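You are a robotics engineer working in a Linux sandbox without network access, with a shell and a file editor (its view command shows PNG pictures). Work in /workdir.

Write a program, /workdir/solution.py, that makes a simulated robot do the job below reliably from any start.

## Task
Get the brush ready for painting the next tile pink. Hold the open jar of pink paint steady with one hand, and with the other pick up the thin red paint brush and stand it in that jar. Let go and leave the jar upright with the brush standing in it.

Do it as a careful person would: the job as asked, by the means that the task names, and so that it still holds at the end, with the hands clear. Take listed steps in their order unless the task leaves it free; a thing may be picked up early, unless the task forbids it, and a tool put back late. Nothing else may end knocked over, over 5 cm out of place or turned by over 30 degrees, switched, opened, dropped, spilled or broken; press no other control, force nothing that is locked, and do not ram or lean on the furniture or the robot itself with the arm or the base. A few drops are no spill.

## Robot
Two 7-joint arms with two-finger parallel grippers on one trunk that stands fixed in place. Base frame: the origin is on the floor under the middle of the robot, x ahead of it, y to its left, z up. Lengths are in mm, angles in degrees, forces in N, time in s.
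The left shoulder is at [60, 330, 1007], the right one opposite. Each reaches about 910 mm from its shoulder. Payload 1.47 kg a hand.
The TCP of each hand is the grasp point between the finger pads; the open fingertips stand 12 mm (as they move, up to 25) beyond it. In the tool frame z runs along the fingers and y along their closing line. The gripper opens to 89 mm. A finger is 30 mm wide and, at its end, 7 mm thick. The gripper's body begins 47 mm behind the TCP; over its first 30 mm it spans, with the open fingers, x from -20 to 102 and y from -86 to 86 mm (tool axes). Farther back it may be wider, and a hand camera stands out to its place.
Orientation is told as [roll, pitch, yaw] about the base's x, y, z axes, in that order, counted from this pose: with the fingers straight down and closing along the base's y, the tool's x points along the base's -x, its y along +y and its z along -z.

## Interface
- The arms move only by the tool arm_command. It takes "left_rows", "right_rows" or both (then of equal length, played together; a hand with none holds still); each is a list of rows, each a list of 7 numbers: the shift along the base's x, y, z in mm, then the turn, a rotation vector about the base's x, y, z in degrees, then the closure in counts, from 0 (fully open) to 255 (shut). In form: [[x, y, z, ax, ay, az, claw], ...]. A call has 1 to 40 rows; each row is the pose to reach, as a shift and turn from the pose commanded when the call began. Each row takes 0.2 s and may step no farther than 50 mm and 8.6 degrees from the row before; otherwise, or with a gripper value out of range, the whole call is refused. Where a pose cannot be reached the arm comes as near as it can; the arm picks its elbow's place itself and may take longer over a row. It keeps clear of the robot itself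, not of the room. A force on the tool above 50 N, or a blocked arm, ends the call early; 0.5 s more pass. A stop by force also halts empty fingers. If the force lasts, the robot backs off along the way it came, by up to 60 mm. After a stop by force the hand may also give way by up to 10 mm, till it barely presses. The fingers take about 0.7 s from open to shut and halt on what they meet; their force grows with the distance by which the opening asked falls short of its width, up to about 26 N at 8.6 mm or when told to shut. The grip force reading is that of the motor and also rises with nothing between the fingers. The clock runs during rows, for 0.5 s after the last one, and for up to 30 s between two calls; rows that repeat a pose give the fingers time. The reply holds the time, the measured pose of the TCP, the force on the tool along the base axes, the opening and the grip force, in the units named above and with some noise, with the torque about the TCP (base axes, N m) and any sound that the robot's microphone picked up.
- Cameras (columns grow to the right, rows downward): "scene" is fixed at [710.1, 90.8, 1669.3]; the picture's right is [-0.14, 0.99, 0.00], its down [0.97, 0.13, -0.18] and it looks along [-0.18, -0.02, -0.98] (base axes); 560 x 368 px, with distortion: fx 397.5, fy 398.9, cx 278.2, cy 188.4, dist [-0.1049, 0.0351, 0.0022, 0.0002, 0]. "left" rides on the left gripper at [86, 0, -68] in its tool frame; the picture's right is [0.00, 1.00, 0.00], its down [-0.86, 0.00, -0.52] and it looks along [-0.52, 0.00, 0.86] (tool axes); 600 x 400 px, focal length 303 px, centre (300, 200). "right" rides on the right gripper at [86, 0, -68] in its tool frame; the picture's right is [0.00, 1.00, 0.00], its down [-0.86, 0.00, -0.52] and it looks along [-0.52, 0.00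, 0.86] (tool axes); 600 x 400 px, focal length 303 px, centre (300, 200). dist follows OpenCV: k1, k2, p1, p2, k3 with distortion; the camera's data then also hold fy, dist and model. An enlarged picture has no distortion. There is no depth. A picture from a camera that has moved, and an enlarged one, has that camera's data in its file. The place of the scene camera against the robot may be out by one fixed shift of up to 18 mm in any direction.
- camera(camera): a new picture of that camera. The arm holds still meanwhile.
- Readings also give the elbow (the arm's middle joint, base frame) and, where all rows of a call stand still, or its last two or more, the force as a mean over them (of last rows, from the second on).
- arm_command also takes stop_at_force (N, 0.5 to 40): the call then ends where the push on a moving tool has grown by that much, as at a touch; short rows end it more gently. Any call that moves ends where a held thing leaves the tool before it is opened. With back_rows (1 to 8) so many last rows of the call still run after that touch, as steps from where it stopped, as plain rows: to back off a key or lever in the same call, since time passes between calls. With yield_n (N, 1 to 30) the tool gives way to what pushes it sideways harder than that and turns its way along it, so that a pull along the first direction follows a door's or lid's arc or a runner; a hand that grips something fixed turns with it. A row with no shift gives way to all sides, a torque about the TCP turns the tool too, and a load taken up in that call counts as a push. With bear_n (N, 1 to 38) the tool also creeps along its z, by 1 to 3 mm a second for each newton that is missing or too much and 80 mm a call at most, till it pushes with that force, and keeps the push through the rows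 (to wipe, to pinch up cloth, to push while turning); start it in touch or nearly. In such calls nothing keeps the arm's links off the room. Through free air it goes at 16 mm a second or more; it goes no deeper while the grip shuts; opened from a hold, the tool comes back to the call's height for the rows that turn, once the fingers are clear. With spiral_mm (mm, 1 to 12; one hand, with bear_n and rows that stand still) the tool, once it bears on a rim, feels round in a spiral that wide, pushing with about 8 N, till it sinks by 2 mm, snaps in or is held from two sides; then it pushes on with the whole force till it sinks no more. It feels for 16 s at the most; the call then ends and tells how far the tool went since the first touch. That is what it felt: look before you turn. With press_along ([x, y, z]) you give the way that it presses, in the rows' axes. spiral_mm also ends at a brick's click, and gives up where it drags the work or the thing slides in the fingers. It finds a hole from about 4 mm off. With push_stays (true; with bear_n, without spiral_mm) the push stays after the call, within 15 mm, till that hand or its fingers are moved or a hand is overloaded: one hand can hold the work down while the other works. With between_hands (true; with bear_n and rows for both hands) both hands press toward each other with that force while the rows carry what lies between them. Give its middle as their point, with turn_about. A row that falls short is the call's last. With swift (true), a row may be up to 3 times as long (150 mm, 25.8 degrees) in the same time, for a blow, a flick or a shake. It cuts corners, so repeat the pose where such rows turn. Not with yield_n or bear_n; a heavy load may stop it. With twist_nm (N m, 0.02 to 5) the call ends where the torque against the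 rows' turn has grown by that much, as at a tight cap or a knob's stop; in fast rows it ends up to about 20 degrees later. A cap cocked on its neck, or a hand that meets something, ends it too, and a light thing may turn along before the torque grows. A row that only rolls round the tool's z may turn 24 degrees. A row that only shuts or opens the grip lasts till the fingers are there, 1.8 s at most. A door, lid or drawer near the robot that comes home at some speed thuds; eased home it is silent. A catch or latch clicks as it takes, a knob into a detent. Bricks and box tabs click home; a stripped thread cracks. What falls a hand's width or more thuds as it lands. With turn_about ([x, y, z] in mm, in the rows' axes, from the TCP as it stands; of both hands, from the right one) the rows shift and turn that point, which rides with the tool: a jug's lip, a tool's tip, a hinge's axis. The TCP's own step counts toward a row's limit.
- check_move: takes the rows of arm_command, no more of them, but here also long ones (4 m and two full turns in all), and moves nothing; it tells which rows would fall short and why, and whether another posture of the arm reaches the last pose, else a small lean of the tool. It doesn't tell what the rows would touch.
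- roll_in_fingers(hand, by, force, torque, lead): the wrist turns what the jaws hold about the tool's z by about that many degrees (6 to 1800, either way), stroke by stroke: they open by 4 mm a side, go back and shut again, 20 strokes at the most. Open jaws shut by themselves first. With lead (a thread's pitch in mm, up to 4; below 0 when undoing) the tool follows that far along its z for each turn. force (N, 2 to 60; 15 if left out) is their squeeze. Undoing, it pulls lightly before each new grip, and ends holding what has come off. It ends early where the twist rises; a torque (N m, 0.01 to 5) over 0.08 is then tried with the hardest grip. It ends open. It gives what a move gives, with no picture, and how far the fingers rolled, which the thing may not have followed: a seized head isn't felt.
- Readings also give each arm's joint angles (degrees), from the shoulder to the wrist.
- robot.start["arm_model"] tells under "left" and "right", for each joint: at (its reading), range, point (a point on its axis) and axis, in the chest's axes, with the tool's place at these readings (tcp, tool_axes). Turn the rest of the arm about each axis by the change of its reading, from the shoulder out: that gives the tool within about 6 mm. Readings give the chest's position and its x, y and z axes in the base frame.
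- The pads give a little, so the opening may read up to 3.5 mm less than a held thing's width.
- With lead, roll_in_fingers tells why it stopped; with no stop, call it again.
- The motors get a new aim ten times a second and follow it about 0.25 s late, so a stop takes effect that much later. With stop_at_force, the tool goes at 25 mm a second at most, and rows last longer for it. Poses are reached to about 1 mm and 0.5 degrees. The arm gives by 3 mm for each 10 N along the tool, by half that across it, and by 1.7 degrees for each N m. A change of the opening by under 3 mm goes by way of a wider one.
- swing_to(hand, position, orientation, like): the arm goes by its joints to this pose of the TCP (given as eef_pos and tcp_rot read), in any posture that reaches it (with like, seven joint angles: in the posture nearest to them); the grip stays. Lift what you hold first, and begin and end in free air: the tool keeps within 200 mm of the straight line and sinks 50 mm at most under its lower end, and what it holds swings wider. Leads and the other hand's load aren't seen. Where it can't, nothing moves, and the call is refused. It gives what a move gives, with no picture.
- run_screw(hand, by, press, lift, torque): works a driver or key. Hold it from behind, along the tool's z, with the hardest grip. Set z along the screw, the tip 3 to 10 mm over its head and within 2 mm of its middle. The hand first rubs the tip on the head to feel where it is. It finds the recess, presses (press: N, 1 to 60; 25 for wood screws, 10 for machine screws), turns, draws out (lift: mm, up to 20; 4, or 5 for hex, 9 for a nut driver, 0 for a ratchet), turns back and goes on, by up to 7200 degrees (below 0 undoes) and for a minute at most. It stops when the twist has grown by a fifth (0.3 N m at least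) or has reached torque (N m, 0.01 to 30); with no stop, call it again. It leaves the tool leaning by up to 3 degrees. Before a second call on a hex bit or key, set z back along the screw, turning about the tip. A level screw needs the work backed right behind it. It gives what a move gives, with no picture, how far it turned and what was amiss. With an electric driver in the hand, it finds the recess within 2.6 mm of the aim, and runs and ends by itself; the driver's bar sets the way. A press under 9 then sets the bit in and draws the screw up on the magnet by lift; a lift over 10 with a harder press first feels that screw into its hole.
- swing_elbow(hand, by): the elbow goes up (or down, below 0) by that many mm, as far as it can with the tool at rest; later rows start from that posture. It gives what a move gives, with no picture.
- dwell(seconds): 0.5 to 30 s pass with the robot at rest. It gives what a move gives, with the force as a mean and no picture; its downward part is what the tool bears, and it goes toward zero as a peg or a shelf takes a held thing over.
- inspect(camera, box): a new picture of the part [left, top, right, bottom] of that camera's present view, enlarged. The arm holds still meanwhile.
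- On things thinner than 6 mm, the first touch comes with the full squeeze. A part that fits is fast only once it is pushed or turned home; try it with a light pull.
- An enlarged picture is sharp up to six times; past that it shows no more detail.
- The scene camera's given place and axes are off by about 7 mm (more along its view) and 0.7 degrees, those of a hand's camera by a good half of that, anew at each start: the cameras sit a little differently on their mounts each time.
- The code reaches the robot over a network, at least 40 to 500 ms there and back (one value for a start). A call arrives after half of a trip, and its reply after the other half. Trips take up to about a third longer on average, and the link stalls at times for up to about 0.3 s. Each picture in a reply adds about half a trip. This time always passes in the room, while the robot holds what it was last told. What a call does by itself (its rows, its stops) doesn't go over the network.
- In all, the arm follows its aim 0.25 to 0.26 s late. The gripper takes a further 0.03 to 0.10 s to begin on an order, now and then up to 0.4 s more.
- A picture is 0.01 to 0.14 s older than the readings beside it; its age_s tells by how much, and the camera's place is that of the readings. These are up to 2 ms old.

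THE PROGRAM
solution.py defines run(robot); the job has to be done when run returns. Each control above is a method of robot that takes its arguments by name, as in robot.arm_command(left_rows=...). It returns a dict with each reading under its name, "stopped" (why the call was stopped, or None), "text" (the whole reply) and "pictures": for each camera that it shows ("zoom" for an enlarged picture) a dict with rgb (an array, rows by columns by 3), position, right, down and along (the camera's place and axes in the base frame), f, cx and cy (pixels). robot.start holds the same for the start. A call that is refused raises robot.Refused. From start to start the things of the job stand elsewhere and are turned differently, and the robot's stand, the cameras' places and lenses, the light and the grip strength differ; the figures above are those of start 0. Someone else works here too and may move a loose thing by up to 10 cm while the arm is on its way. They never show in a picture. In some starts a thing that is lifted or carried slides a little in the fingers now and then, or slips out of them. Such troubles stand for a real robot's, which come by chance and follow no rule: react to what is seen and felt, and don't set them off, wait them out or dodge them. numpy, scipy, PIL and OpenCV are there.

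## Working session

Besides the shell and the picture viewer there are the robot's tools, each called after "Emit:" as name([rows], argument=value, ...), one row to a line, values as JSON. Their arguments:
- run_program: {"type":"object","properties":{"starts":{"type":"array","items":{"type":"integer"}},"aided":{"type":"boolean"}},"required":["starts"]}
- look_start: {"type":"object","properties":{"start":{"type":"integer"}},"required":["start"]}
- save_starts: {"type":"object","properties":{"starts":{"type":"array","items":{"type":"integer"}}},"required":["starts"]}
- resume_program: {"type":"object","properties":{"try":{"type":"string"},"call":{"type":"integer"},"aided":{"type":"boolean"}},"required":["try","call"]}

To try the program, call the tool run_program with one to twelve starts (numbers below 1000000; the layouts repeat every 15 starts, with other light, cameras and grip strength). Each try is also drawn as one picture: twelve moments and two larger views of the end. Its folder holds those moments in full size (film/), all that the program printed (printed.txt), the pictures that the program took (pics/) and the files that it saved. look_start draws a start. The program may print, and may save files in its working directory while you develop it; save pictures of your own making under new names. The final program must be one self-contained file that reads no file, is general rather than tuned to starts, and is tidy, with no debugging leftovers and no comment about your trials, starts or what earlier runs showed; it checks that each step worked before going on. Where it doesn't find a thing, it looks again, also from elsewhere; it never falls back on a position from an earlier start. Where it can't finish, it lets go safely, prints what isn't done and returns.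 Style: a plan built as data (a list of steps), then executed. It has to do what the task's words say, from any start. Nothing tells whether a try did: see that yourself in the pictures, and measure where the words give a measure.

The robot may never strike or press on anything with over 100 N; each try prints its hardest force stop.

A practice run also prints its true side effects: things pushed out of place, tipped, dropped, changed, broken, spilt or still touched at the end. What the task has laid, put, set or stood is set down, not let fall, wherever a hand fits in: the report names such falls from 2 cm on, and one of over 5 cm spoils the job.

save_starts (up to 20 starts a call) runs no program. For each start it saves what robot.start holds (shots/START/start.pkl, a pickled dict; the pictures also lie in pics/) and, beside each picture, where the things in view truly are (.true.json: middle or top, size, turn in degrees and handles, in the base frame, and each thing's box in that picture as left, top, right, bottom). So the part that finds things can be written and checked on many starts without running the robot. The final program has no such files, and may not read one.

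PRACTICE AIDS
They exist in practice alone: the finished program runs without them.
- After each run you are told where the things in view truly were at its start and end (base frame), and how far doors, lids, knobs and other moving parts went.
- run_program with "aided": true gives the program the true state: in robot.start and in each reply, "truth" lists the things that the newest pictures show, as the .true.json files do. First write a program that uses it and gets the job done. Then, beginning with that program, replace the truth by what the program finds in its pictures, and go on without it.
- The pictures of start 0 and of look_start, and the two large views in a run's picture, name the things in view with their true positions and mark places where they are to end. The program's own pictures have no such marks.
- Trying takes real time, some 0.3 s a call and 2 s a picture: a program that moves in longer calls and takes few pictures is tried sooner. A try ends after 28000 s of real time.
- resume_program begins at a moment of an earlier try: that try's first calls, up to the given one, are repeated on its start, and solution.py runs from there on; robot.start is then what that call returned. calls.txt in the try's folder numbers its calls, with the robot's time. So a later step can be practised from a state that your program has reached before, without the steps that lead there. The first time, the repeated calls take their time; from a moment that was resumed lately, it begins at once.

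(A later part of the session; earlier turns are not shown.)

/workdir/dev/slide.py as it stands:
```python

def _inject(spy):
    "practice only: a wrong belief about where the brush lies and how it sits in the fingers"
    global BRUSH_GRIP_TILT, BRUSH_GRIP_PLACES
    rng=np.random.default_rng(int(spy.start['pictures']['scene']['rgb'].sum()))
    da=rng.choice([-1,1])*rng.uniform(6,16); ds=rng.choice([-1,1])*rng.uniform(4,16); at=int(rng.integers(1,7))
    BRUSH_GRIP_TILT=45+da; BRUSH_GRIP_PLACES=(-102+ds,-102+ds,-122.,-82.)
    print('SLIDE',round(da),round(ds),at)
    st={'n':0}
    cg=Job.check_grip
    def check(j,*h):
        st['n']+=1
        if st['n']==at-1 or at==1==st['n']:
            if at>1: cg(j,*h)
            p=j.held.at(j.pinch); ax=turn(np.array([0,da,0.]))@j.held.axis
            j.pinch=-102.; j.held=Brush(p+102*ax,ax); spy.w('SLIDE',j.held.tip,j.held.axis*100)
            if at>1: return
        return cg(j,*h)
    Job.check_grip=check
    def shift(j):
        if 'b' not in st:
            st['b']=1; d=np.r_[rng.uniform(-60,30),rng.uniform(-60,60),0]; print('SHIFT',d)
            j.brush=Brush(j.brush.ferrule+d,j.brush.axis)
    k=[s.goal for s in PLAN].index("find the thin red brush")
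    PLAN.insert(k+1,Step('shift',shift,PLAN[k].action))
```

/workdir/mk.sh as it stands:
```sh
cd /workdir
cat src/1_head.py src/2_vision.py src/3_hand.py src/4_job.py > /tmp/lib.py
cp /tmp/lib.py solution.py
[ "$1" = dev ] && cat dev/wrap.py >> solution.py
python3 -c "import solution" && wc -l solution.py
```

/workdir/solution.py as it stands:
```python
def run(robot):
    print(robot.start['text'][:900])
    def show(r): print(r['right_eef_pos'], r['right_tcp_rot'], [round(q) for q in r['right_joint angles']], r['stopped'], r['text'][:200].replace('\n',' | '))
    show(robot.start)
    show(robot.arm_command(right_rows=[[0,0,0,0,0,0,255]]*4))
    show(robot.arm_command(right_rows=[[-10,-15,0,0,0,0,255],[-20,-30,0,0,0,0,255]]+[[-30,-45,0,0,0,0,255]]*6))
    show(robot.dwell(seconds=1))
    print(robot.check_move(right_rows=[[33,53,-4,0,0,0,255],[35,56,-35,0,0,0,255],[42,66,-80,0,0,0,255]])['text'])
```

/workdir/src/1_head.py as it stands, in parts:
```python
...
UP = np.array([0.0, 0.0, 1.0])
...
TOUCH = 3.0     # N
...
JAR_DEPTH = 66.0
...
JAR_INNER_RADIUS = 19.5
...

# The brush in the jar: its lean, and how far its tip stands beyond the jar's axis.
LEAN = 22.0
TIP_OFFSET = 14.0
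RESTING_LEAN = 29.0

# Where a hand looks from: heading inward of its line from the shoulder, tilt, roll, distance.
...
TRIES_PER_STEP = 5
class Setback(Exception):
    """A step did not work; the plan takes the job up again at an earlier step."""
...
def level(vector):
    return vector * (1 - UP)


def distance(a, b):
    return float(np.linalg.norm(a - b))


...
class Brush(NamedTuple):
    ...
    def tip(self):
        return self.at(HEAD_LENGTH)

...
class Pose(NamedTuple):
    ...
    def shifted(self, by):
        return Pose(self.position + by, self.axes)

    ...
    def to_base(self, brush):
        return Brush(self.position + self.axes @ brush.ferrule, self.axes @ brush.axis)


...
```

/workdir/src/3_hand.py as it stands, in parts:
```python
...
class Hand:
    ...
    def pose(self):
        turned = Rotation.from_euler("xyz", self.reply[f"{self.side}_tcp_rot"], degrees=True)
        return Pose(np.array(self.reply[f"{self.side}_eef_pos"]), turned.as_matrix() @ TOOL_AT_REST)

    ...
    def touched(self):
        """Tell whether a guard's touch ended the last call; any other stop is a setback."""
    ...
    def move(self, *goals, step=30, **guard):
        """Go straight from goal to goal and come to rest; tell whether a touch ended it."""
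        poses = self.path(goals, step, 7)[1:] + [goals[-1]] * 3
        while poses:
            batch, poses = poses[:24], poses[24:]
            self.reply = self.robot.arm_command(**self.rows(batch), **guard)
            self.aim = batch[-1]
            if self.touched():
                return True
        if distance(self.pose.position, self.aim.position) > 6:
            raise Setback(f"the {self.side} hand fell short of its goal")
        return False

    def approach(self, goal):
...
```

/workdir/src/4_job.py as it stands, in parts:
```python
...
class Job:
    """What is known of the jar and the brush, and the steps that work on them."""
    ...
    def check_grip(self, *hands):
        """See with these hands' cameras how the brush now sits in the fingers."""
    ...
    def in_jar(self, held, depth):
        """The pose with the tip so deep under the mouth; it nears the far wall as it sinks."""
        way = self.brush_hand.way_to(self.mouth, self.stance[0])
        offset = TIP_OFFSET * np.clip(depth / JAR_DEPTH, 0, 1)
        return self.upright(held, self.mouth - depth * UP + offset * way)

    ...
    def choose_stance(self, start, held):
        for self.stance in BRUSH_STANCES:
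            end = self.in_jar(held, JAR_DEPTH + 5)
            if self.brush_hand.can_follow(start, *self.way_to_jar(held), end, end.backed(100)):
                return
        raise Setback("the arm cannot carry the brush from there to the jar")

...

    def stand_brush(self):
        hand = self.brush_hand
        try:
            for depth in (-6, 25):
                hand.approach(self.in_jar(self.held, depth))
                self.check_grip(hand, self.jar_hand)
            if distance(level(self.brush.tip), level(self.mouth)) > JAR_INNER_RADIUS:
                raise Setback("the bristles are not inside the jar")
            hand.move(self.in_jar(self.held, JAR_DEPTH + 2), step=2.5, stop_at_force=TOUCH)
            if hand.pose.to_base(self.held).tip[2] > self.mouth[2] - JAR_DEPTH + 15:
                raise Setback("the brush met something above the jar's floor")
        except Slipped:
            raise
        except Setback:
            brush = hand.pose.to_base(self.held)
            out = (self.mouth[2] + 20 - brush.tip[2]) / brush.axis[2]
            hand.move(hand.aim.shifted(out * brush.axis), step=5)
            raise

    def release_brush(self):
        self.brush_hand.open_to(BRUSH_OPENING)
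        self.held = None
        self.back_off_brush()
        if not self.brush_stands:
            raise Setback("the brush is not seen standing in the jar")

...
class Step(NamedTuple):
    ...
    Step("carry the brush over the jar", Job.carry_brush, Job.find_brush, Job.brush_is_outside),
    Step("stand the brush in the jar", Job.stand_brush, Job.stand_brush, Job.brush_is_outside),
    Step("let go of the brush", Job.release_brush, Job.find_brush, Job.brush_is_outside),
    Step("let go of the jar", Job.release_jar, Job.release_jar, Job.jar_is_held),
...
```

```bash
cd /workdir && for d in runs/006_start* runs/011_start*; do echo -n "$d  mouth "; grep -m1 '<< hold_jar' $d/log.txt | grep -oE '\[[^]]*\]' | head -1 | tr '\n' ' '; echo -n " checks $(awk '/>> carry_brush/{p=1} p' $d/log.txt | grep -c check_move)  q4: "; awk '/>> stand_brush/{p=1} />> release_brush/{p=0} p' $d/log.txt | grep -oE 'q \[[^]]*\]' | sed 's/q \[//; s/\]//' | awk '{printf "%s/%s ", $3,$4}' | cut -c1-50 | tr '\n' ' ';  awk '/<< carry_brush/{p=1} />> release_brush/{p=0} p' $d/log.txt | grep -E '^<< (carry|check_grip)' | grep -oE 'held \[[^]]*\]' | head -3| tr '\n' ' '; echo; done; cat dev/kin.py | head -60
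```

```text
runs/006_start20  mouth [737.7  78.4 789.5]  checks 1  q4: -8/111 -9/109 -8/106  held [ 90.8   0.2 125.1] held [ 90.6   0.6 126.4] held [ 90.5   0.5 126.7] 
runs/006_start21  mouth [842.  157.3 789.9]  checks 1  q4: 0/65 -3/62 -7/56  held [ 90.1   0.8 126.2] held [ 90.4   0.4 127. ] held [ 90.9   0.7 127.5] 
runs/006_start22  mouth [832.5 175.2 788.5]  checks 1  q4: 6/62 0/59 -5/52  held [ 87.9   3.  125.4] held [ 89.2   3.1 126.7] held [ 89.8   3.3 126.7] 
runs/006_start23  mouth [804.1 122.2 791.2]  checks 1  q4: -6/87 -8/86 -7/82  held [ 91.2  -0.7 125.3] held [ 90.6  -1.  127.7] held [ 91.5  -1.  128.3] 
runs/006_start24  mouth [793.7 131.1 788.8]  checks 1  q4: -7/89 -8/87 -10/83  held [ 90.3   1.5 125.8] held [ 89.8   1.1 128.5] held [ 90.    1.4 128.7] 
runs/006_start25  mouth [775.  119.6 789. ]  checks 1  q4: -18/94 -22/93 -24/89  held [ 89.4  -1.3 125. ] held [ 90.9  -1.  126.1] held [ 91.2  -0.7 126.2] 
runs/006_start26  mouth [788.2  50.4 791.3]  checks 1  q4: -58/94 -59/93 -58/91  held [ 91.7   0.4 125.3] held [ 91.3   0.3 126.9] held [ 92.2   0.6 126.9] 
runs/006_start27  mouth [731.2  11.1 791.3]  checks 1  q4: -6/120 -7/119 -8/116  held [ 89.7   0.8 125.7] held [ 90.7   0.9 127. ] held [ 91.3   1.1 127.3] 
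runs/006_start28  mouth [748.8  89.7 790.6]  checks 1  q4: -6/107 -7/105 -9/102  held [ 90.2   0.8 125.9] held [ 91.2   0.9 129.5] held [ 91.1   1.2 129.2] 
runs/006_start29  mouth [762.  173.1 790.5]  checks 1  q4: -11/89 -14/87 -16/82  held [ 91.1   3.7 126.5] held [ 91.7   3.1 126.4] held [ 91.8   3.  126.7] 
runs/006_start30  mouth [784.1 195.3 789.2]  checks 1  q4: -5/77 -9/76 -13/72  held [ 88.2   0.9 125.3] held [ 88.3   0.7 129.2] held [ 88.7   1.  129.1] 
runs/006_start31  mouth [779.8 119.8 789.3]  checks 1  q4: -7/95 -9/94 -7/90  held [ 91.8   0.3 125.2] held [ 91.1   0.6 127.4] held [ 91.2   0.5 127.5] 
runs/011_start58  mouth [747.5  87.6 790.7]  checks 1  q4: 38/90 34/88 33/90 27/86 24/85 23/88 -15/73 -9/74 - held [ 90.6   0.3 125.4] held [ 73.2   0.6 124.2] held [ 64.2   1.2 143.1] 
runs/011_start59  mouth [764.8 175.5 790.6]  checks 1  q4: -24/59 -53/32 -45/47 -59/30 -58/34 -61/29 -61/32 - held [ 74.9   1.4 127.4] held [ 62.1   1.1 158.9] 
runs/011_start60  mouth [782.6 194.2 788.6]  checks 1  q4: -27/79 -28/78 -31/73  held [111.1   2.3 121.4] held [111.9   2.5 125.6] held [112.4   2.2 125.3] 
runs/011_start61  mouth [778.8 119.5 788.7]  checks 1  q4: -5/95 -2/94 -1/98 6/95 17/89 15/86  held [ 89.8   2.1 126. ] held [ 83.6   1.6 146.5] held [ 66.6   5.  158.2] 
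runs/011_start62  mouth [805.  128.4 790.6]  checks 1  q4: -7/89 -10/87 -11/81  held [108.7   1.7 122.6] held [110.9   1.6 118.5] held [111.    1.3 118.4] 
runs/011_start63  mouth [808.  134.5 789.2]  checks 1  q4: 14/66 9/68 8/72 30/77 28/74 22/70  held [ 89.4   3.7 126. ] held [ 75.1   4.3 150.1] held [ 72.5   6.7 151.1] 
runs/011_start64  mouth [798.1 127.8 790. ]  checks 1  q4: 42/75 31/71 25/69  held [ 57.2  -0.7 132. ] held [ 57.2  -0.4 137.7] held [ 62.4   0.3 134.5] 
runs/011_start65  mouth [738.6  79.4 789. ]  checks 1  q4: -9/112 -11/109 -14/105  held [104.    1.8 122.4] held [106.7   1.4 114.7] held [107.5   1.6 114.2] 
import sys; sys.path.insert(0,'dev')
from base import *
from scipy.optimize import least_squares
st=pickle.load(open('shots/0/start.pkl','rb'))
def fk(h,q):
    m=st['arm_model'][h]; R=np.eye(3); t=np.zeros(3); pts=[]
    for a,p,ax,qq in zip(m['at'],m['point'],m['axis'],q):
        p=np.array(p); pts.append(R@p+t)
        Q=cv2.Rodrigues(unit(ax)*np.radians(qq-a))[0]
        t=t+R@(p-Q@p); R=R@Q
    c=np.array([0,0,1007.])
    return R@np.array(m['tcp'])+t+c,R@np.array(m['tool_axes']).T,np.array(pts)+c
def ik(h,p,R,q0,w=0.02):
    lo,hi=np.array(st['arm_model'][h]['range']).T
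    def f(q):
        a,b,_=fk(h,q); return np.r_[a-p,300*cv2.Rodrigues(b@R.T)[0].ravel(),w*(q-q0)*np.array([0,0,1,0,0,0,0])]
    s=least_squares(f,q0,bounds=(lo+3,hi-3),max_nfev=60); return s.x,np.linalg.norm(s.fun[:6])
if __name__=='__main__':
    np.set_printoptions(precision=0,suppress=True,linewidth=200)
    for J in [(731,9),(783,194),(841,157),(833,173),(900,230)]:
        print('JAR',J)
        for az in (-60,-45,-30,-15):
            for tilt in (70,85):
                q,e=ik('left',np.array([*J,770.]),aim(az,tilt,True),np.array([0,50,0,100,-30,-50,0.]))
                print('  L',az,tilt,q,round(e),fk('left',q)[2][4])
        rad=np.degrees(np.arctan2(J[1]+330,J[0]-60))
        for alpha in (45,55,65):
          for dl in (0,25):
            for roll in (-30,30):
                th=np.radians(25); b=hd(rad+dl)*np.sin(th)-UP*np.cos(th)
                tip=np.array([*J,723.])+hd(rad+dl)*15; p=tip-b*150
                n=Rot.from_rotvec(b*np.radians(roll)).apply(unit(UP-b*(UP@b)))
                a=np.radians(alpha); z=b*np.cos(a)+n*np.sin(a); R=frame(z,b)
                p=p-R@np.array([-12,0,21.])
                best=min((ik('right',p,R,np.array([30,60,0,60,0,-20,s*150.])) for s in(1,-1)),key=lambda r:r[1])
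                print('  R',alpha,dl,roll,best[0],round(best[1]),'wrist',fk('right',best[0])[2][4],'cam',p+R@[102,0,-60])
```

```bash
cd /workdir && python3 - <<'E'
def sub(p,old,new):
    s=open(p).read(); assert s.count(old)==1,(p,old); open(p,'w').write(s.replace(old,new))
sub('src/3_hand.py','''            if self.touched():
                return True
        if distance(self.pose.position, self.aim.position) > 6:
''','''            if self.touched():
                return True
            if "out of reach" in self.reply["text"]:
                self.aim = self.pose
        if distance(self.pose.position, goals[-1].position) > 6:
''')
s=open('src/4_job.py').read()
a=s.index('    def stand_brush(self):'); b=s.index('    def release_brush(self):')
s=s[:a]+'''    def aim_brush(self):
        """Bring the tip just over the middle of the mouth, as both hands' cameras see it."""
        hand = self.brush_hand
        for _ in range(TRIES_PER_STEP):
            hand.move(self.in_jar(self.held, -HOVER), stop_at_force=TOUCH)
            self.check_grip(hand, self.jar_hand)
            if distance(self.brush.tip, self.mouth + HOVER * UP) < 8:
                return
            self.draw_brush_up()
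            self.choose_stance(hand.aim, self.held)
        raise Setback("the bristles do not stay over the jar")

    def draw_brush_up(self):
        hand = self.brush_hand
        brush = hand.pose.to_base(self.held)
        too_low = max(self.mouth[2] + 20 - brush.tip[2], 0.0)
        hand.move(hand.aim.shifted(too_low / brush.axis[2] * brush.axis), step=5)

    def stand_brush(self):
        hand = self.brush_hand
        try:
            blocked = hand.move(self.in_jar(self.held, 25), stop_at_force=TOUCH)
            self.check_grip(hand, self.jar_hand)
            if blocked or distance(level(self.brush.tip), level(self.mouth)) > JAR_INNER_RADIUS:
                raise Setback("the bristles did not go into the jar")
            hand.move(self.in_jar(self.held, JAR_DEPTH + 2), step=2.5, stop_at_force=TOUCH)
            if hand.pose.to_base(self.held).tip[2] > self.mouth[2] - JAR_DEPTH + 15:
                raise Setback("the brush met something above the jar's floor")
        except Slipped:
            raise
        except Setback:
            self.draw_brush_up()
            raise

'''+s[b:]
open('src/4_job.py','w').write(s)
sub('src/4_job.py','''    Step("stand the brush in the jar", Job.stand_brush, Job.stand_brush, Job.brush_is_outside),
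''','''    Step("aim the bristles into the jar", Job.aim_brush, Job.find_brush, Job.brush_is_outside),
    Step("stand the brush in the jar", Job.stand_brush, Job.aim_brush, Job.brush_is_outside),
''')
sub('src/1_head.py','''# The brush in the jar: its lean, and how far its tip stands beyond the jar's axis.
LEAN = 22.0
TIP_OFFSET = 14.0
RESTING_LEAN = 29.0
''','''# The brush in the jar: its lean in the hand and at rest, how high over the mouth its tip is
# aimed, and how far beyond the jar's axis the tip is set down.
LEAN = 22.0
RESTING_LEAN = 29.0
HOVER = 6.0
TIP_OFFSET = 14.0
''')
# harsher and later slides, no brush shift
s=open('dev/slide.py').read()
s=s[:s.index('    def shift(j):')].replace('rng.integers(1,7)','rng.integers(3,7)').replace('rng.uniform(6,16)','rng.uniform(8,16)')
open('dev/slide2.py','w').write(s)
E
sh mk.sh dev; cat dev/slide2.py >> solution.py; python3 -c "import solution"
```

```text
1035 solution.py
```

Emit:
run_program(starts=[59,66,67,68,81,82], aided=true)

```text
start 59: the program ran to its end; ended at 124 s after 76 calls; force stops 0; side effects: none; picture: runs/013_start59/film.png
truly, at the start (base frame, mm): paint jar middle [764.0, 172.0, 756.0], turned -103.0 degrees; fine paint brush middle [545.0, -55.0, 723.0], turned -43.0 degrees; sanding disc middle [540.0, -165.0, 720.0], turned -135.0 degrees; folding palette middle [592.0, -101.0, 728.0], turned -135.0 degrees; spray bottle button middle [629.0, -329.0, 861.0], slid to -0.0 (shut 0.0, open 4.0); flat paint brush middle [610.0, -202.0, 737.0], turned -70.0 degrees; spray head middle [629.0, -329.0, 788.0], turned -115.0 degrees; palette lid middle [665.0, -175.0, 725.0], turned to 180.0 degrees (shut 0.0, open 180.0); spray bottle middle [629.0, -329.0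, 780.0], turned -115.0 degrees; round paint brush middle [717.0, -153.0, 736.0], turned 97.0 degrees; marker middle [652.0, -273.0, 729.0], turned -48.0 degrees; marker cap middle [706.0, -225.0, 730.0], turned -48.0 degrees; bear dish middle [724.0, 43.0, 736.0], turned -139.0 degrees; cutting mat middle [746.0, -88.0, 721.0], turned -135.0 degrees; piglet tile middle [759.0, -63.0, 730.0], turned -143.0 degrees; paint tube middle [690.0, -292.0, 729.0], turned -98.0 degrees
truly, at the end (base frame, mm): paint jar middle [765.0, 174.0, 756.0], turned -103.0 degrees; fine paint brush middle [750.0, 151.0, 815.0], turned 130.0 degrees; bear dish middle [724.0, 43.0, 736.0], turned -139.0 degrees; paint pot cap middle [803.0, 89.0, 763.0], turned 19.0 degrees; paint pot cap middle [826.0, 115.0, 763.0], turned 10.0 degrees; folding palette middle [592.0, -101.0, 728.0], turned -135.0 degrees; paint pot middle [826.0, 115.0, 746.0], turned 10.0 degrees; paint pot middle [803.0, 89.0, 746.0], turned 19.0 degrees; piglet tile middle [759.0, -63.0, 730.0], turned -143.0 degrees; panda tile middle [804.0, 33.0, 730.0], turned -137.0 degrees; cutting mat middle [746.0, -88.0, 721.0], turned -135.0 degrees; paint pot cap middle [851.0, 93.0, 763.0], turned 1.0 degrees; bubble wrap middle [897.0, 251.0, 724.0], its own corners [[921.0, 300.0, 739.0], [857.0, 224.0, 735.0], [876.0, 201.0, 738.0], [939.0, 277.0, 735.0]], 90% lying open; round paint brush middle [718.0, -153.0, 736.0], turned 97.0 degrees; sanding disc middle [540.0, -165.0, 720.0], turned -135.0 degrees; palette lid middle [665.0, -175.0, 725.0], turned to 180.0 degrees (shut 0.0, open 180.0)
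truly, parts that move: spray bottle button slides from 0 (shut) to 4 (open) mm: -0 at the start, -0 to -0 on the way, -0 at the end; palette lid turns from 0 (shut) to 180 (open) degrees: 180 at the start, 180 to 180 on the way, 180 at the end
SLIDE -13 -12 3
Done: the brush stands in the upright jar and both hands are clear.

start 66: the program ran to its end; ended at 221 s after 115 calls; force stops 0; side effects: none; picture: runs/013_start66/film.png
truly, at the start (base frame, mm): paint jar middle [841.0, 157.0, 756.0], turned 127.0 degrees; fine paint brush middle [581.0, -90.0, 723.0], turned -43.0 degrees; sanding disc middle [575.0, -200.0, 720.0], turned -135.0 degrees; folding palette middle [627.0, -137.0, 728.0], turned -135.0 degrees; flat paint brush middle [646.0, -238.0, 737.0], turned -70.0 degrees; spray bottle button middle [665.0, -364.0, 861.0], slid to -0.0 (shut 0.0, open 4.0); spray head middle [665.0, -364.0, 788.0], turned -115.0 degrees; palette lid middle [700.0, -210.0, 725.0], turned to 180.0 degrees (shut 0.0, open 180.0); spray bottle middle [665.0, -364.0, 780.0], turned -115.0 degrees; round paint brush middle [752.0, -188.0, 736.0], turned 97.0 degrees; marker middle [687.0, -308.0, 729.0], turned -48.0 degrees; bear dish middle [759.0, 8.0, 736.0], turned -139.0 degrees; marker cap middle [741.0, -260.0, 730.0], turned -48.0 degrees; cutting mat middle [782.0, -123.0, 721.0], turned -135.0 degrees
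truly, at the end (base frame, mm): paint jar middle [842.0, 158.0, 756.0], turned 127.0 degrees; fine paint brush middle [825.0, 138.0, 816.0], turned 132.0 degrees; paint pot cap middle [862.0, 80.0, 763.0], turned 10.0 degrees; paint pot cap middle [838.0, 53.0, 763.0], turned 19.0 degrees; paint pot middle [862.0, 80.0, 746.0], turned 10.0 degrees; bear dish middle [759.0, 8.0, 736.0], turned -139.0 degrees; paint pot middle [838.0, 53.0, 746.0], turned 19.0 degrees; bubble wrap middle [933.0, 215.0, 724.0], its own corners [[956.0, 265.0, 739.0], [893.0, 189.0, 735.0], [911.0, 166.0, 738.0], [974.0, 241.0, 735.0]], 90% lying open; paint pot cap middle [886.0, 58.0, 763.0], turned 1.0 degrees; panda tile middle [839.0, -2.0, 730.0], turned -137.0 degrees; paint pot middle [886.0, 58.0, 746.0], turned 1.0 degrees; paint pot cap middle [911.0, 36.0, 763.0], turned -8.0 degrees; piglet tile middle [794.0, -98.0, 730.0], turned -143.0 degrees; paint pot middle [911.0, 36.0, 746.0], turned -8.0 degrees; paint pot cap middle [936.0, 15.0, 763.0], turned -17.0 degrees; paint pot rack middle [912.0, 12.0, 733.0], turned -131.0 degrees
truly, parts that move: spray bottle button slides from 0 (shut) to 4 (open) mm: -0 at the start, -0 to -0 on the way, -0 at the end; palette lid turns from 0 (shut) to 180 (open) degrees: 180 at the start, 180 to 180 on the way, 180 at the end
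SLIDE 14 5 6
Could not carry the brush over the jar: the right hand fell short of its goal
Done: the brush stands in the upright jar and both hands are clear.

start 67: the program ran to its end; ended at 130 s after 76 calls; force stops 0; side effects: none; picture: runs/013_start67/film.png
truly, at the start (base frame, mm): paint jar middle [833.0, 173.0, 754.0], turned 32.0 degrees; fine paint brush middle [581.0, -90.0, 723.0], turned -43.0 degrees; sanding disc middle [575.0, -200.0, 720.0], turned -135.0 degrees; folding palette middle [627.0, -137.0, 728.0], turned -135.0 degrees
truly, at the end (base frame, mm): paint jar middle [833.0, 173.0, 754.0], turned 33.0 degrees; fine paint brush middle [817.0, 149.0, 813.0], turned 135.0 degrees; paint pot cap middle [838.0, 53.0, 763.0], turned 19.0 degrees; bear dish middle [759.0, 8.0, 736.0], turned -139.0 degrees; paint pot cap middle [862.0, 80.0, 763.0], turned 10.0 degrees; paint pot middle [838.0, 53.0, 746.0], turned 19.0 degrees; paint pot middle [862.0, 80.0, 746.0], turned 10.0 degrees; bubble wrap middle [933.0, 215.0, 724.0], its own corners [[956.0, 265.0, 739.0], [893.0, 189.0, 735.0], [911.0, 166.0, 738.0], [974.0, 241.0, 735.0]], 90% lying open; paint pot cap middle [886.0, 58.0, 763.0], turned 1.0 degrees; panda tile middle [839.0, -2.0, 730.0], turned -137.0 degrees; paint pot cap middle [911.0, 36.0, 763.0], turned -8.0 degrees; piglet tile middle [794.0, -98.0, 730.0], turned -143.0 degrees; paint pot middle [911.0, 36.0, 746.0], turned -8.0 degrees; paint pot cap middle [936.0, 15.0, 763.0], turned -17.0 degrees; paint pot rack middle [912.0, 12.0, 733.0], turned -131.0 degrees; cutting mat middle [782.0, -123.0, 721.0], turned -135.0 degrees
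truly, parts that move: palette lid turns from 0 (shut) to 180 (open) degrees: 180 at the start, 180 to 180 on the way, 180 at the end
SLIDE 11 9 4
Done: the brush stands in the upright jar and both hands are clear.

start 68: the program ran to its end; ended at 131 s after 76 calls; force stops 0; side effects: none; picture: runs/013_start68/film.png
truly, at the start (base frame, mm): paint jar middle [803.0, 121.0, 756.0], turned -19.0 degrees; fine paint brush middle [545.0, -126.0, 723.0], turned -43.0 degrees; spray bottle button middle [629.0, -399.0, 861.0], slid to -0.0 (shut 0.0, open 4.0); sanding disc middle [540.0, -235.0, 720.0], turned -135.0 degrees; spray head middle [629.0, -399.0, 788.0], turned -115.0 degrees; folding palette middle [592.0, -172.0, 728.0], turned -135.0 degrees; flat paint brush middle [610.0, -273.0, 737.0], turned -70.0 degrees; spray bottle middle [629.0, -399.0, 780.0], turned -115.0 degrees; palette lid middle [665.0, -246.0, 725.0], turned to 180.0 degrees (shut 0.0, open 180.0); marker middle [652.0, -344.0, 729.0], turned -48.0 degrees
truly, at the end (base frame, mm): paint jar middle [805.0, 123.0, 756.0], turned -20.0 degrees; fine paint brush middle [786.0, 105.0, 816.0], turned 129.0 degrees; bear dish middle [724.0, -27.0, 736.0], turned -139.0 degrees; paint pot cap middle [803.0, 18.0, 763.0], turned 19.0 degrees; paint pot cap middle [826.0, 44.0, 763.0], turned 10.0 degrees; paint pot middle [826.0, 44.0, 746.0], turned 10.0 degrees; paint pot middle [803.0, 18.0, 746.0], turned 19.0 degrees; bubble wrap middle [897.0, 180.0, 724.0], its own corners [[921.0, 230.0, 739.0], [857.0, 154.0, 735.0], [876.0, 131.0, 738.0], [939.0, 206.0, 735.0]], 90% lying open; panda tile middle [804.0, -38.0, 730.0], turned -137.0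 degrees; paint pot cap middle [851.0, 23.0, 763.0], turned 1.0 degrees; piglet tile middle [759.0, -133.0, 730.0], turned -143.0 degrees; folding palette middle [592.0, -172.0, 728.0], turned -135.0 degrees; paint pot cap middle [876.0, 1.0, 763.0], turned -8.0 degrees; cutting mat middle [746.0, -159.0, 721.0], turned -135.0 degrees; paint pot middle [876.0, 1.0, 746.0], turned -8.0 degrees; cow tile middle [854.0, -79.0, 730.0], turned -147.0 degrees
truly, parts that move: spray bottle button slides from 0 (shut) to 4 (open) mm: -0 at the start, -0 to -0 on the way, -0 at the end; palette lid turns from 0 (shut) to 180 (open) degrees: 180 at the start, 180 to 180 on the way, 180 at the end
SLIDE -16 -14 5
Done: the brush stands in the upright jar and both hands are clear.

start 81: the program ran to its end; ended at 120 s after 71 calls; force stops 0; side effects: none; picture: runs/013_start81/film.png
truly, at the start (base frame, mm): paint jar middle [841.0, 157.0, 756.0], turned 127.0 degrees; fine paint brush middle [581.0, -90.0, 723.0], turned -43.0 degrees; sanding disc middle [575.0, -200.0, 720.0], turned -135.0 degrees; spray bottle button middle [665.0, -364.0, 861.0], slid to -0.0 (shut 0.0, open 4.0)
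truly, at the end (base frame, mm): paint jar middle [842.0, 158.0, 756.0], turned 127.0 degrees; fine paint brush middle [825.0, 139.0, 816.0], turned 130.0 degrees; bear dish middle [759.0, 8.0, 736.0], turned -139.0 degrees; paint pot cap middle [838.0, 53.0, 763.0], turned 19.0 degrees; paint pot cap middle [862.0, 80.0, 763.0], turned 10.0 degrees; paint pot middle [838.0, 53.0, 746.0], turned 19.0 degrees; paint pot middle [862.0, 80.0, 746.0], turned 10.0 degrees; panda tile middle [839.0, -2.0, 730.0], turned -137.0 degrees; bubble wrap middle [933.0, 215.0, 724.0], its own corners [[956.0, 265.0, 739.0], [893.0, 189.0, 735.0], [911.0, 166.0, 738.0], [974.0, 241.0, 735.0]], 90% lying open; paint pot cap middle [886.0, 58.0, 763.0], turned 1.0 degrees; piglet tile middle [794.0, -98.0, 730.0], turned -143.0 degrees; paint pot cap middle [911.0, 36.0, 763.0], turned -8.0 degrees; folding palette middle [627.0, -137.0, 728.0], turned -135.0 degrees; cutting mat middle [782.0, -123.0, 721.0], turned -135.0 degrees; paint pot middle [911.0, 36.0, 746.0], turned -8.0 degrees; cow tile middle [890.0, -43.0, 730.0], turned -147.0 degrees
truly, parts that move: spray bottle button slides from 0 (shut) to 4 (open) mm: -0 at the start, -0 to -0 on the way, -0 at the end
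SLIDE -8 -8 3
Done: the brush stands in the upright jar and both hands are clear.

start 82: the program ran to its end; ended at 119 s after 76 calls; force stops 0; side effects: none; picture: runs/013_start82/film.png
truly, at the start (base frame, mm): paint jar middle [833.0, 173.0, 754.0], turned 32.0 degrees; fine paint brush middle [581.0, -90.0, 723.0], turned -43.0 degrees; sanding disc middle [575.0, -200.0, 720.0], turned -135.0 degrees
truly, at the end (base frame, mm): paint jar middle [833.0, 173.0, 754.0], turned 32.0 degrees; fine paint brush middle [817.0, 148.0, 814.0], turned 135.0 degrees; bear dish middle [759.0, 8.0, 736.0], turned -139.0 degrees; paint pot cap middle [838.0, 53.0, 763.0], turned 19.0 degrees; paint pot middle [838.0, 53.0, 746.0], turned 19.0 degrees; paint pot cap middle [862.0, 80.0, 763.0], turned 10.0 degrees; paint pot middle [862.0, 80.0, 746.0], turned 10.0 degrees; panda tile middle [839.0, -2.0, 730.0], turned -137.0 degrees; paint pot cap middle [886.0, 58.0, 763.0], turned 1.0 degrees; bubble wrap middle [933.0, 215.0, 724.0], its own corners [[956.0, 265.0, 739.0], [893.0, 189.0, 735.0], [911.0, 166.0, 738.0], [974.0, 241.0, 735.0]], 90% lying open; piglet tile middle [794.0, -98.0, 730.0], turned -143.0 degrees; paint pot cap middle [911.0, 36.0, 763.0], turned -8.0 degrees; folding palette middle [628.0, -137.0, 728.0], turned -135.0 degrees; cutting mat middle [782.0, -123.0, 721.0], turned -135.0 degrees; paint pot middle [911.0, 36.0, 746.0], turned -8.0 degrees; cow tile middle [890.0, -43.0, 730.0], turned -147.0 degrees
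truly, parts that move: palette lid turns from 0 (shut) to 180 (open) degrees: 180 at the start, 180 to 180 on the way, 180 at the end
SLIDE -12 -5 4
Done: the brush stands in the upright jar and both hands are clear.
```

```bash
cd /workdir && for s in 66; do echo == $s; awk '/>> carry_brush/{p=1} p' runs/013_start$s/log.txt | grep -v '^>>' | sed -E 's/mouth \[[^]]*\] //; s/JERR \[[^]]*\]//'| cut -c1-220 | head -32; done; for s in 59 67 68 81 82; do echo == $s; head -1 runs/013_start$s/printed.txt; awk '/>> carry_brush/{p=1} p' runs/013_start$s/log.txt | grep -E '^<< check_grip|^!!|^SLIDE|check_move' | sed -E 's/mouth \[[^]]*\] //; s/JERR \[[^]]*\]//' | cut -c1-170; done
```

```text
== 66
45 check_move right_rows=24x[194.5 195.3 140.  -98.5 -85.   89.7 255. ] every row is in reach
46 arm_command right_rows=24x[ 76.4 -31.4 123.1 -85.9 -74.   78.2 255. ] | t 91.3 [618.8, -159.1, 904.5] F [-0.3, -0.7, -0.5] gap 5.8 q [-25  24  26 122 -85 -21 -94] 
47 arm_command right_rows=6x[  4.2   3.   17.  -12.6 -10.9  11.6 255. ] | t 93.4 [623.6, -156.8, 922.1] F [0.8, 0.1, -0.4] gap 5.8 q [ -22   21   23  122  -81  -21 -115] 
48 camera camera=right ('p', [841.0, 157.0, 756.0], 127.0, 2) ('f', [655.0, -131.0, 880.0], 126.0, 157)
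<< check_grip brush [ 653.4 -130.7  879.7] hdg 61.2 tilt 157.4 held [ 59.3   4.2 144.9] [51.  3. 86.]  BERR [-1.6  0.3 -0.3]
49 arm_command right_rows=12x[109.9 129.6  30.3  -0.5   0.2   0.5 255. ] | t 97.4 [732.7, -27.8, 953.4] F [-0.4, 0.0, -0.9] gap 5.8 q [  27   50  -23   57 -124  -37  -36] 
50 camera camera=right ('p', [841.0, 157.0, 756.0], 127.0, 2) ('f', [763.0, -2.0, 911.0], 126.0, 158)
<< check_grip brush [762.1  -1.9 910.5] hdg 61.5 tilt 158.2 held [ 59.3   4.2 144.9] [51.  3. 86.]  BERR [-0.9  0.1 -0.5]
51 arm_command right_rows=10x[ 60.1 125.6  -0.    0.1   0.1  -0.1 255. ] | t 99.3 [745.8, 2.0, 953.7] F [-0.6, 0.1, 0.7] gap 5.8 q [  27   65  -34   28 -124  -47  -19] 
!! carry_brush Setback('the right hand fell short of its goal')
<< carry_brush brush [762.1  -1.9 910.5] hdg 61.5 tilt 158.2 held [ 59.3   4.2 144.9] [51.  3. 86.]  BERR [-0.9  0.1 -0.5]
52 check_move right_rows=13x[-203.5 -129.5 -207.3   96.9   83.3  -88.8  255. ] every row is in reach
53 arm_command right_rows=24x[-203.5 -129.5 -137.3   96.9   83.3  -88.8  255. ] | t 105.4 [544.0, -129.1, 813.7] F [1.2, -0.2, 0.8] gap 5.8 q [ -1  37   3 140 -46 -56  -2] 
54 arm_command right_rows=2x[  0.   0.   0.   0.   0.   0. 255.] | t 106.7 [544.0, -128.9, 813.7] F [-1.3, 0.0, 0.3] gap 5.8 q [ -1  37   3 140 -46 -56  -2] 
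55 arm_command right_rows=5x[  0.   0. -55.   0.   0.   0. 255.] stop_at_force=3.0 | t 110.4 [543.5, -128.4, 760.3] F [-0.1, -0.2, 0.3] gap 5.8 q [  0  48   3 136 -42 -60  -8] 
56 arm_command right_rows=19x[  0.   0. -23.   0.   0.   0. 255.] stop_at_force=3.0 | t 113.7 [543.9, -127.4, 746.3] F [0.5, -0.3, 1.3] gap 5.8 q [  1  50   3 134 -41 -61  -9] stopped in row 12 (right hand): the force on
58 arm_command right_rows=3x[  0.   0.   0.   0.   0.   0. 221.] | t 117.8 [543.8, -127.4, 746.3] F [0.2, -0.6, -0.1] gap 12.1 q [  1  50   3 134 -41 -61  -9] 
<< lay_brush_down brush [762.1  -1.9 910.5] hdg 61.5 tilt 158.2  BERR [-0.9  0.1 -0.5]
59 arm_command right_rows=12x[  0.   0. 134.   0.   0.   0. 221.] | t 121.2 [544.0, -128.5, 879.0] F [0.5, -0.3, -0.4] gap 12.1 q [ -4  24   6 142 -53 -49   8] 
60 camera camera=right ('p', [841.0, 157.0, 756.0], 127.0, 2) ('f', [581.0, -88.0, 723.0], -43.0, 90)
61 swing_to hand=right position=[ 596.1 -173.3  964.3] orientation=[ -15.5   14.5 -175.4] | t 125.5 [595.8, -172.9, 964.1] F [0.3, 0.2, 0.1] gap 12.1 q [-35  10  49 116   9  42   1] 
63 camera camera=right ('p', [841.0, 157.0, 756.0], 127.0, 2) ('f', [581.0, -88.0, 723.0], -43.0, 90)
64 swing_to hand=right position=[ 504.9 -119.7  898.8] orientation=[ 16.5  24.1 -99.6] | t 130.4 [504.5, -119.3, 899.1] F [0.1, -0.2, 0.4] gap 12.1 q [ 56  -3 -31 142  32  15 -81] 
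66 camera camera=right ('p', [841.0, 157.0, 756.0], 127.0, 2) ('f', [581.0, -88.0, 723.0], -43.0, 90)
67 swing_to hand=right position=[ 501.6 -157.   913.5] orientation=[   0.    40.  -141.5] | t 134.0 [500.9, -157.1, 913.3] F [0.6, 0.7, 0.3] gap 12.1 q [ 79 -16 -54 152  41  -2 -59] 
69 camera camera=right ('p', [841.0, 157.0, 756.0], 127.0, 2) ('f', [581.0, -88.0, 723.0], -43.0, 90)
<< find_brush brush [579.5 -88.  725.5] hdg 47.4 tilt 90.0  BERR [-1.5  0.   2.5]
70 swing_to hand=right position=[ 543.3 -127.3  841.1] orientation=[  -0.    59.4 -132.6] | t 140.1 [543.2, -126.7, 841.4] F [0.2, 0.1, 0.6] gap 12.1 q [-34  37  39 145 -38 -40 -17] 
72 check_move right_rows=25x[195.1 193.9  80.7 -96.4 -83.5  88.6 221. ] every row is in reach
73 arm_command right_rows=3x[  0.   0.   0.   0.   0.   0. 221.] | t 143.4 [543.2, -126.8, 841.0] F [-0.3, 0.7, 0.5] gap 12.1 q [-34  37  39 145 -39 -40 -17] 
74 camera camera=right ('p', [841.0, 157.0, 756.0], 127.0, 2) ('f', [581.0, -88.0, 723.0], -43.0, 90)
<< confirm_brush brush [579.3 -88.1 725.3] hdg 47.4 tilt 90.0  BERR [-1.7 -0.1  2.3]
== 59
SLIDE -13 -12 3
45 check_move right_rows=24x[134.7 171.7  99.6 -94.8 -87.5  89.8 255. ] every row is in reach
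<< check_grip brush [620.8 -95.6 880.9] hdg 65.7 tilt 157.3 held [120.2  -0.9 105.8] [85. -0. 53.]  BERR [-1.2 -1.6  1.9]
SLIDE [ 88.8  -0.9 125.5] [70.2 -0.3 71.2]
<< check_grip brush [686.3  17.2 891.3] hdg 85.7 tilt 162.9 held [117.5   0.  118.9] [80.  0. 60.]  BERR [ 3.3  2.2 -1.7]
<< check_grip brush [746.5 141.  906.4] hdg 69.4 tilt 158.9 held [121.1  -0.3 118.1] [81.  0. 59.]  BERR [ 2.5  2.  -2.6]
<< check_grip brush [746.1 138.1 893. ] hdg 75.6 tilt 161.4 held [124.    0.1 107. ] [85.  0. 52.]  BERR [ 0.1 -0.9  0. ]
57 check_move right_rows=33x[-77.1 -32.1 -72.9   1.9  -4.   -1.1 255. ] every row is in reach
<< check_grip brush [749.6 142.  890.7] hdg 67.0 tilt 158.3 held [124.1   0.2 106.5] [86.  0. 52.]  BERR [ 0.6 -1.   0.7]
<< check_grip brush [753.1 147.1 858. ] hdg 66.2 tilt 157.8 held [124.2  -0.1 106.7] [86.  0. 52.]  BERR [ 0.1 -0.9  0. ]
== 67
SLIDE 11 9 4
45 check_move right_rows=24x[182.9 208.1 129.8 -95.3 -82.8  87.2 255. ] every row is in reach
<< check_grip brush [ 655.1 -130.3  880.2] hdg 62.5 tilt 157.4 held [ 63.7  -2.9 136.5] [55. -2. 83.]  BERR [-1.9 -1.3  2.2]
<< check_grip brush [761.1  11.7 908.2] hdg 63.6 tilt 158.3 held [ 64.2  -2.6 136.6] [55. -2. 83.]  BERR [-1.9 -1.3  2.2]
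SLIDE [ 90.7  -2.8 126. ] [70.2 -2.2 71.2]
<< check_grip brush [815.4 134.8 922.8] hdg 55.4 tilt 153.9 held [ 70.3  -2.4 124.5] [63. -2. 77.]  BERR [-5.6 -4.2  5.8]
<< check_grip brush [821.  143.  883.5] hdg 55.7 tilt 154.3 held [ 64.7  -2.9 138.9] [57. -2. 82.]  BERR [1.  0.  0.5]
57 check_move right_rows=33x[-56.5 -30.9 -24.5  -1.8   4.3   1.  255. ] every row is in reach
<< check_grip brush [815.7 138.6 889.9] hdg 62.5 tilt 158.0 held [ 64.7  -2.1 138.5] [57. -2. 82.]  BERR [0.7 0.6 0.9]
<< check_grip brush [817.6 142.7 858.2] hdg 62.6 tilt 157.8 held [ 64.3  -2.6 139.3] [56. -2. 83.]  BERR [0.6 0.7 0.2]
== 68
SLIDE -16 -14 5
45 check_move right_rows=24x[165.8 199.5  96.  -97.3 -82.6  88.2 255. ] every row is in reach
<< check_grip brush [ 617.7 -167.6  882.1] hdg 60.2 tilt 157.1 held [122.8   1.5 100.1] [86.  0. 51.]  BERR [-3.3 -0.6  2.1]
<< check_grip brush [726.5 -37.5 909.6] hdg 61.4 tilt 158.1 held [122.8   1.1 100.1] [86. -0. 51.]  BERR [-3.5 -0.5  1.6]
<< check_grip brush [784.4  89.4 910.2] hdg 61.4 tilt 158.1 held [122.8   1.2 100.1] [86. -0. 51.]  BERR [-3.6 -0.6  2.2]
SLIDE [ 86.6   1.2 124.3] [69.6 -0.1 71.8]
<< check_grip brush [782.3  93.3 874.3] hdg 78.4 tilt 162.4 held [110.7   2.1 122.5] [78.  1. 62.]  BERR [-0.7  1.3  0.3]
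57 check_move right_rows=33x[-77.6 -27.7 -62.4   2.4  -6.7  -1.5 255. ] every row is in reach
<< check_grip brush [785.3  88.3 890.9] hdg 62.4 tilt 158.5 held [111.1   2.3 121.1] [79.  1. 61.]  BERR [-0.7  1.3  0.9]
<< check_grip brush [787.5  93.5 858.2] hdg 61.8 tilt 158.6 held [112.    1.9 121.3] [79.  0. 61.]  BERR [-0.5  1.5  0.2]
== 81
SLIDE -8 -8 3
45 check_move right_rows=24x[175.5 196.9 105.7 -98.5 -83.4  89.7 255. ] every row is in reach
<< check_grip brush [ 652.3 -135.2  881.8] hdg 60.6 tilt 157.4 held [109.1   3.3 112.9] [80.  3. 61.]  BERR [-2.7 -2.2  2.8]
SLIDE [ 89.    3.1 124. ] [70.   2.6 71.4]
<< check_grip brush [760.6   0.4 894.7] hdg 73.3 tilt 162.1 held [109.4   3.7 120.3] [77.  3. 64.]  BERR [-0.4  0.4 -1.3]
<< check_grip brush [822.6 123.3 908.9] hdg 61.8 tilt 157.9 held [109.4   3.4 120.3] [77.  2. 64.]  BERR [-0.4  0.3 -1.1]
<< check_grip brush [823.3 123.2 892.8] hdg 66.7 tilt 160.1 held [110.7   3.1 115.2] [80.  2. 60.]  BERR [-0.7 -0.8  0.8]
<< check_grip brush [827.4 129.5 858.6] hdg 62.5 tilt 158.4 held [111.    3.  115.1] [80.  2. 60.]  BERR [-0.6 -0.5  0.6]
== 82
SLIDE -12 -5 4
45 check_move right_rows=24x[161.4 206.8  94.4 -98.2 -84.7  90.7 255. ] every row is in reach
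<< check_grip brush [ 653.1 -128.5  879.2] hdg 63.3 tilt 158.2 held [114.3   5.1 104.4] [84.  3. 54.]  BERR [-0.9 -0.5  1.2]
<< check_grip brush [762.6  10.7 907.4] hdg 63.1 tilt 158.3 held [114.3   4.6 104.4] [84.  3. 54.]  BERR [-0.4 -1.3  0.4]
SLIDE [ 90.5   4.5 125.2] [70.8  3.2 70.5]
<< check_grip brush [810.6 138.9 893.6] hdg 75.0 tilt 162.6 held [110.7   4.4 121.7] [78.  3. 63.]  BERR [ 3.6  2.9 -5.4]
<< check_grip brush [809.8 133.8 893.5] hdg 76.6 tilt 162.6 held [114.7   4.2 104.8] [84.  3. 54.]  BERR [-0.2 -0.2  0.5]
57 check_move right_rows=33x[-77.  -27.6 -72.5   2.6  -5.5  -1.5 255. ] every row is in reach
<< check_grip brush [816.  138.  889.3] hdg 64.6 tilt 158.8 held [114.5   4.3 104.3] [84.  3. 53.]  BERR [-0.  -1.   0.3]
<< check_grip brush [818.4 143.  857.6] hdg 63.0 tilt 158.4 held [114.8   4.1 104.9] [84.  3. 54.]  BERR [-0.6  0.   0.6]
```

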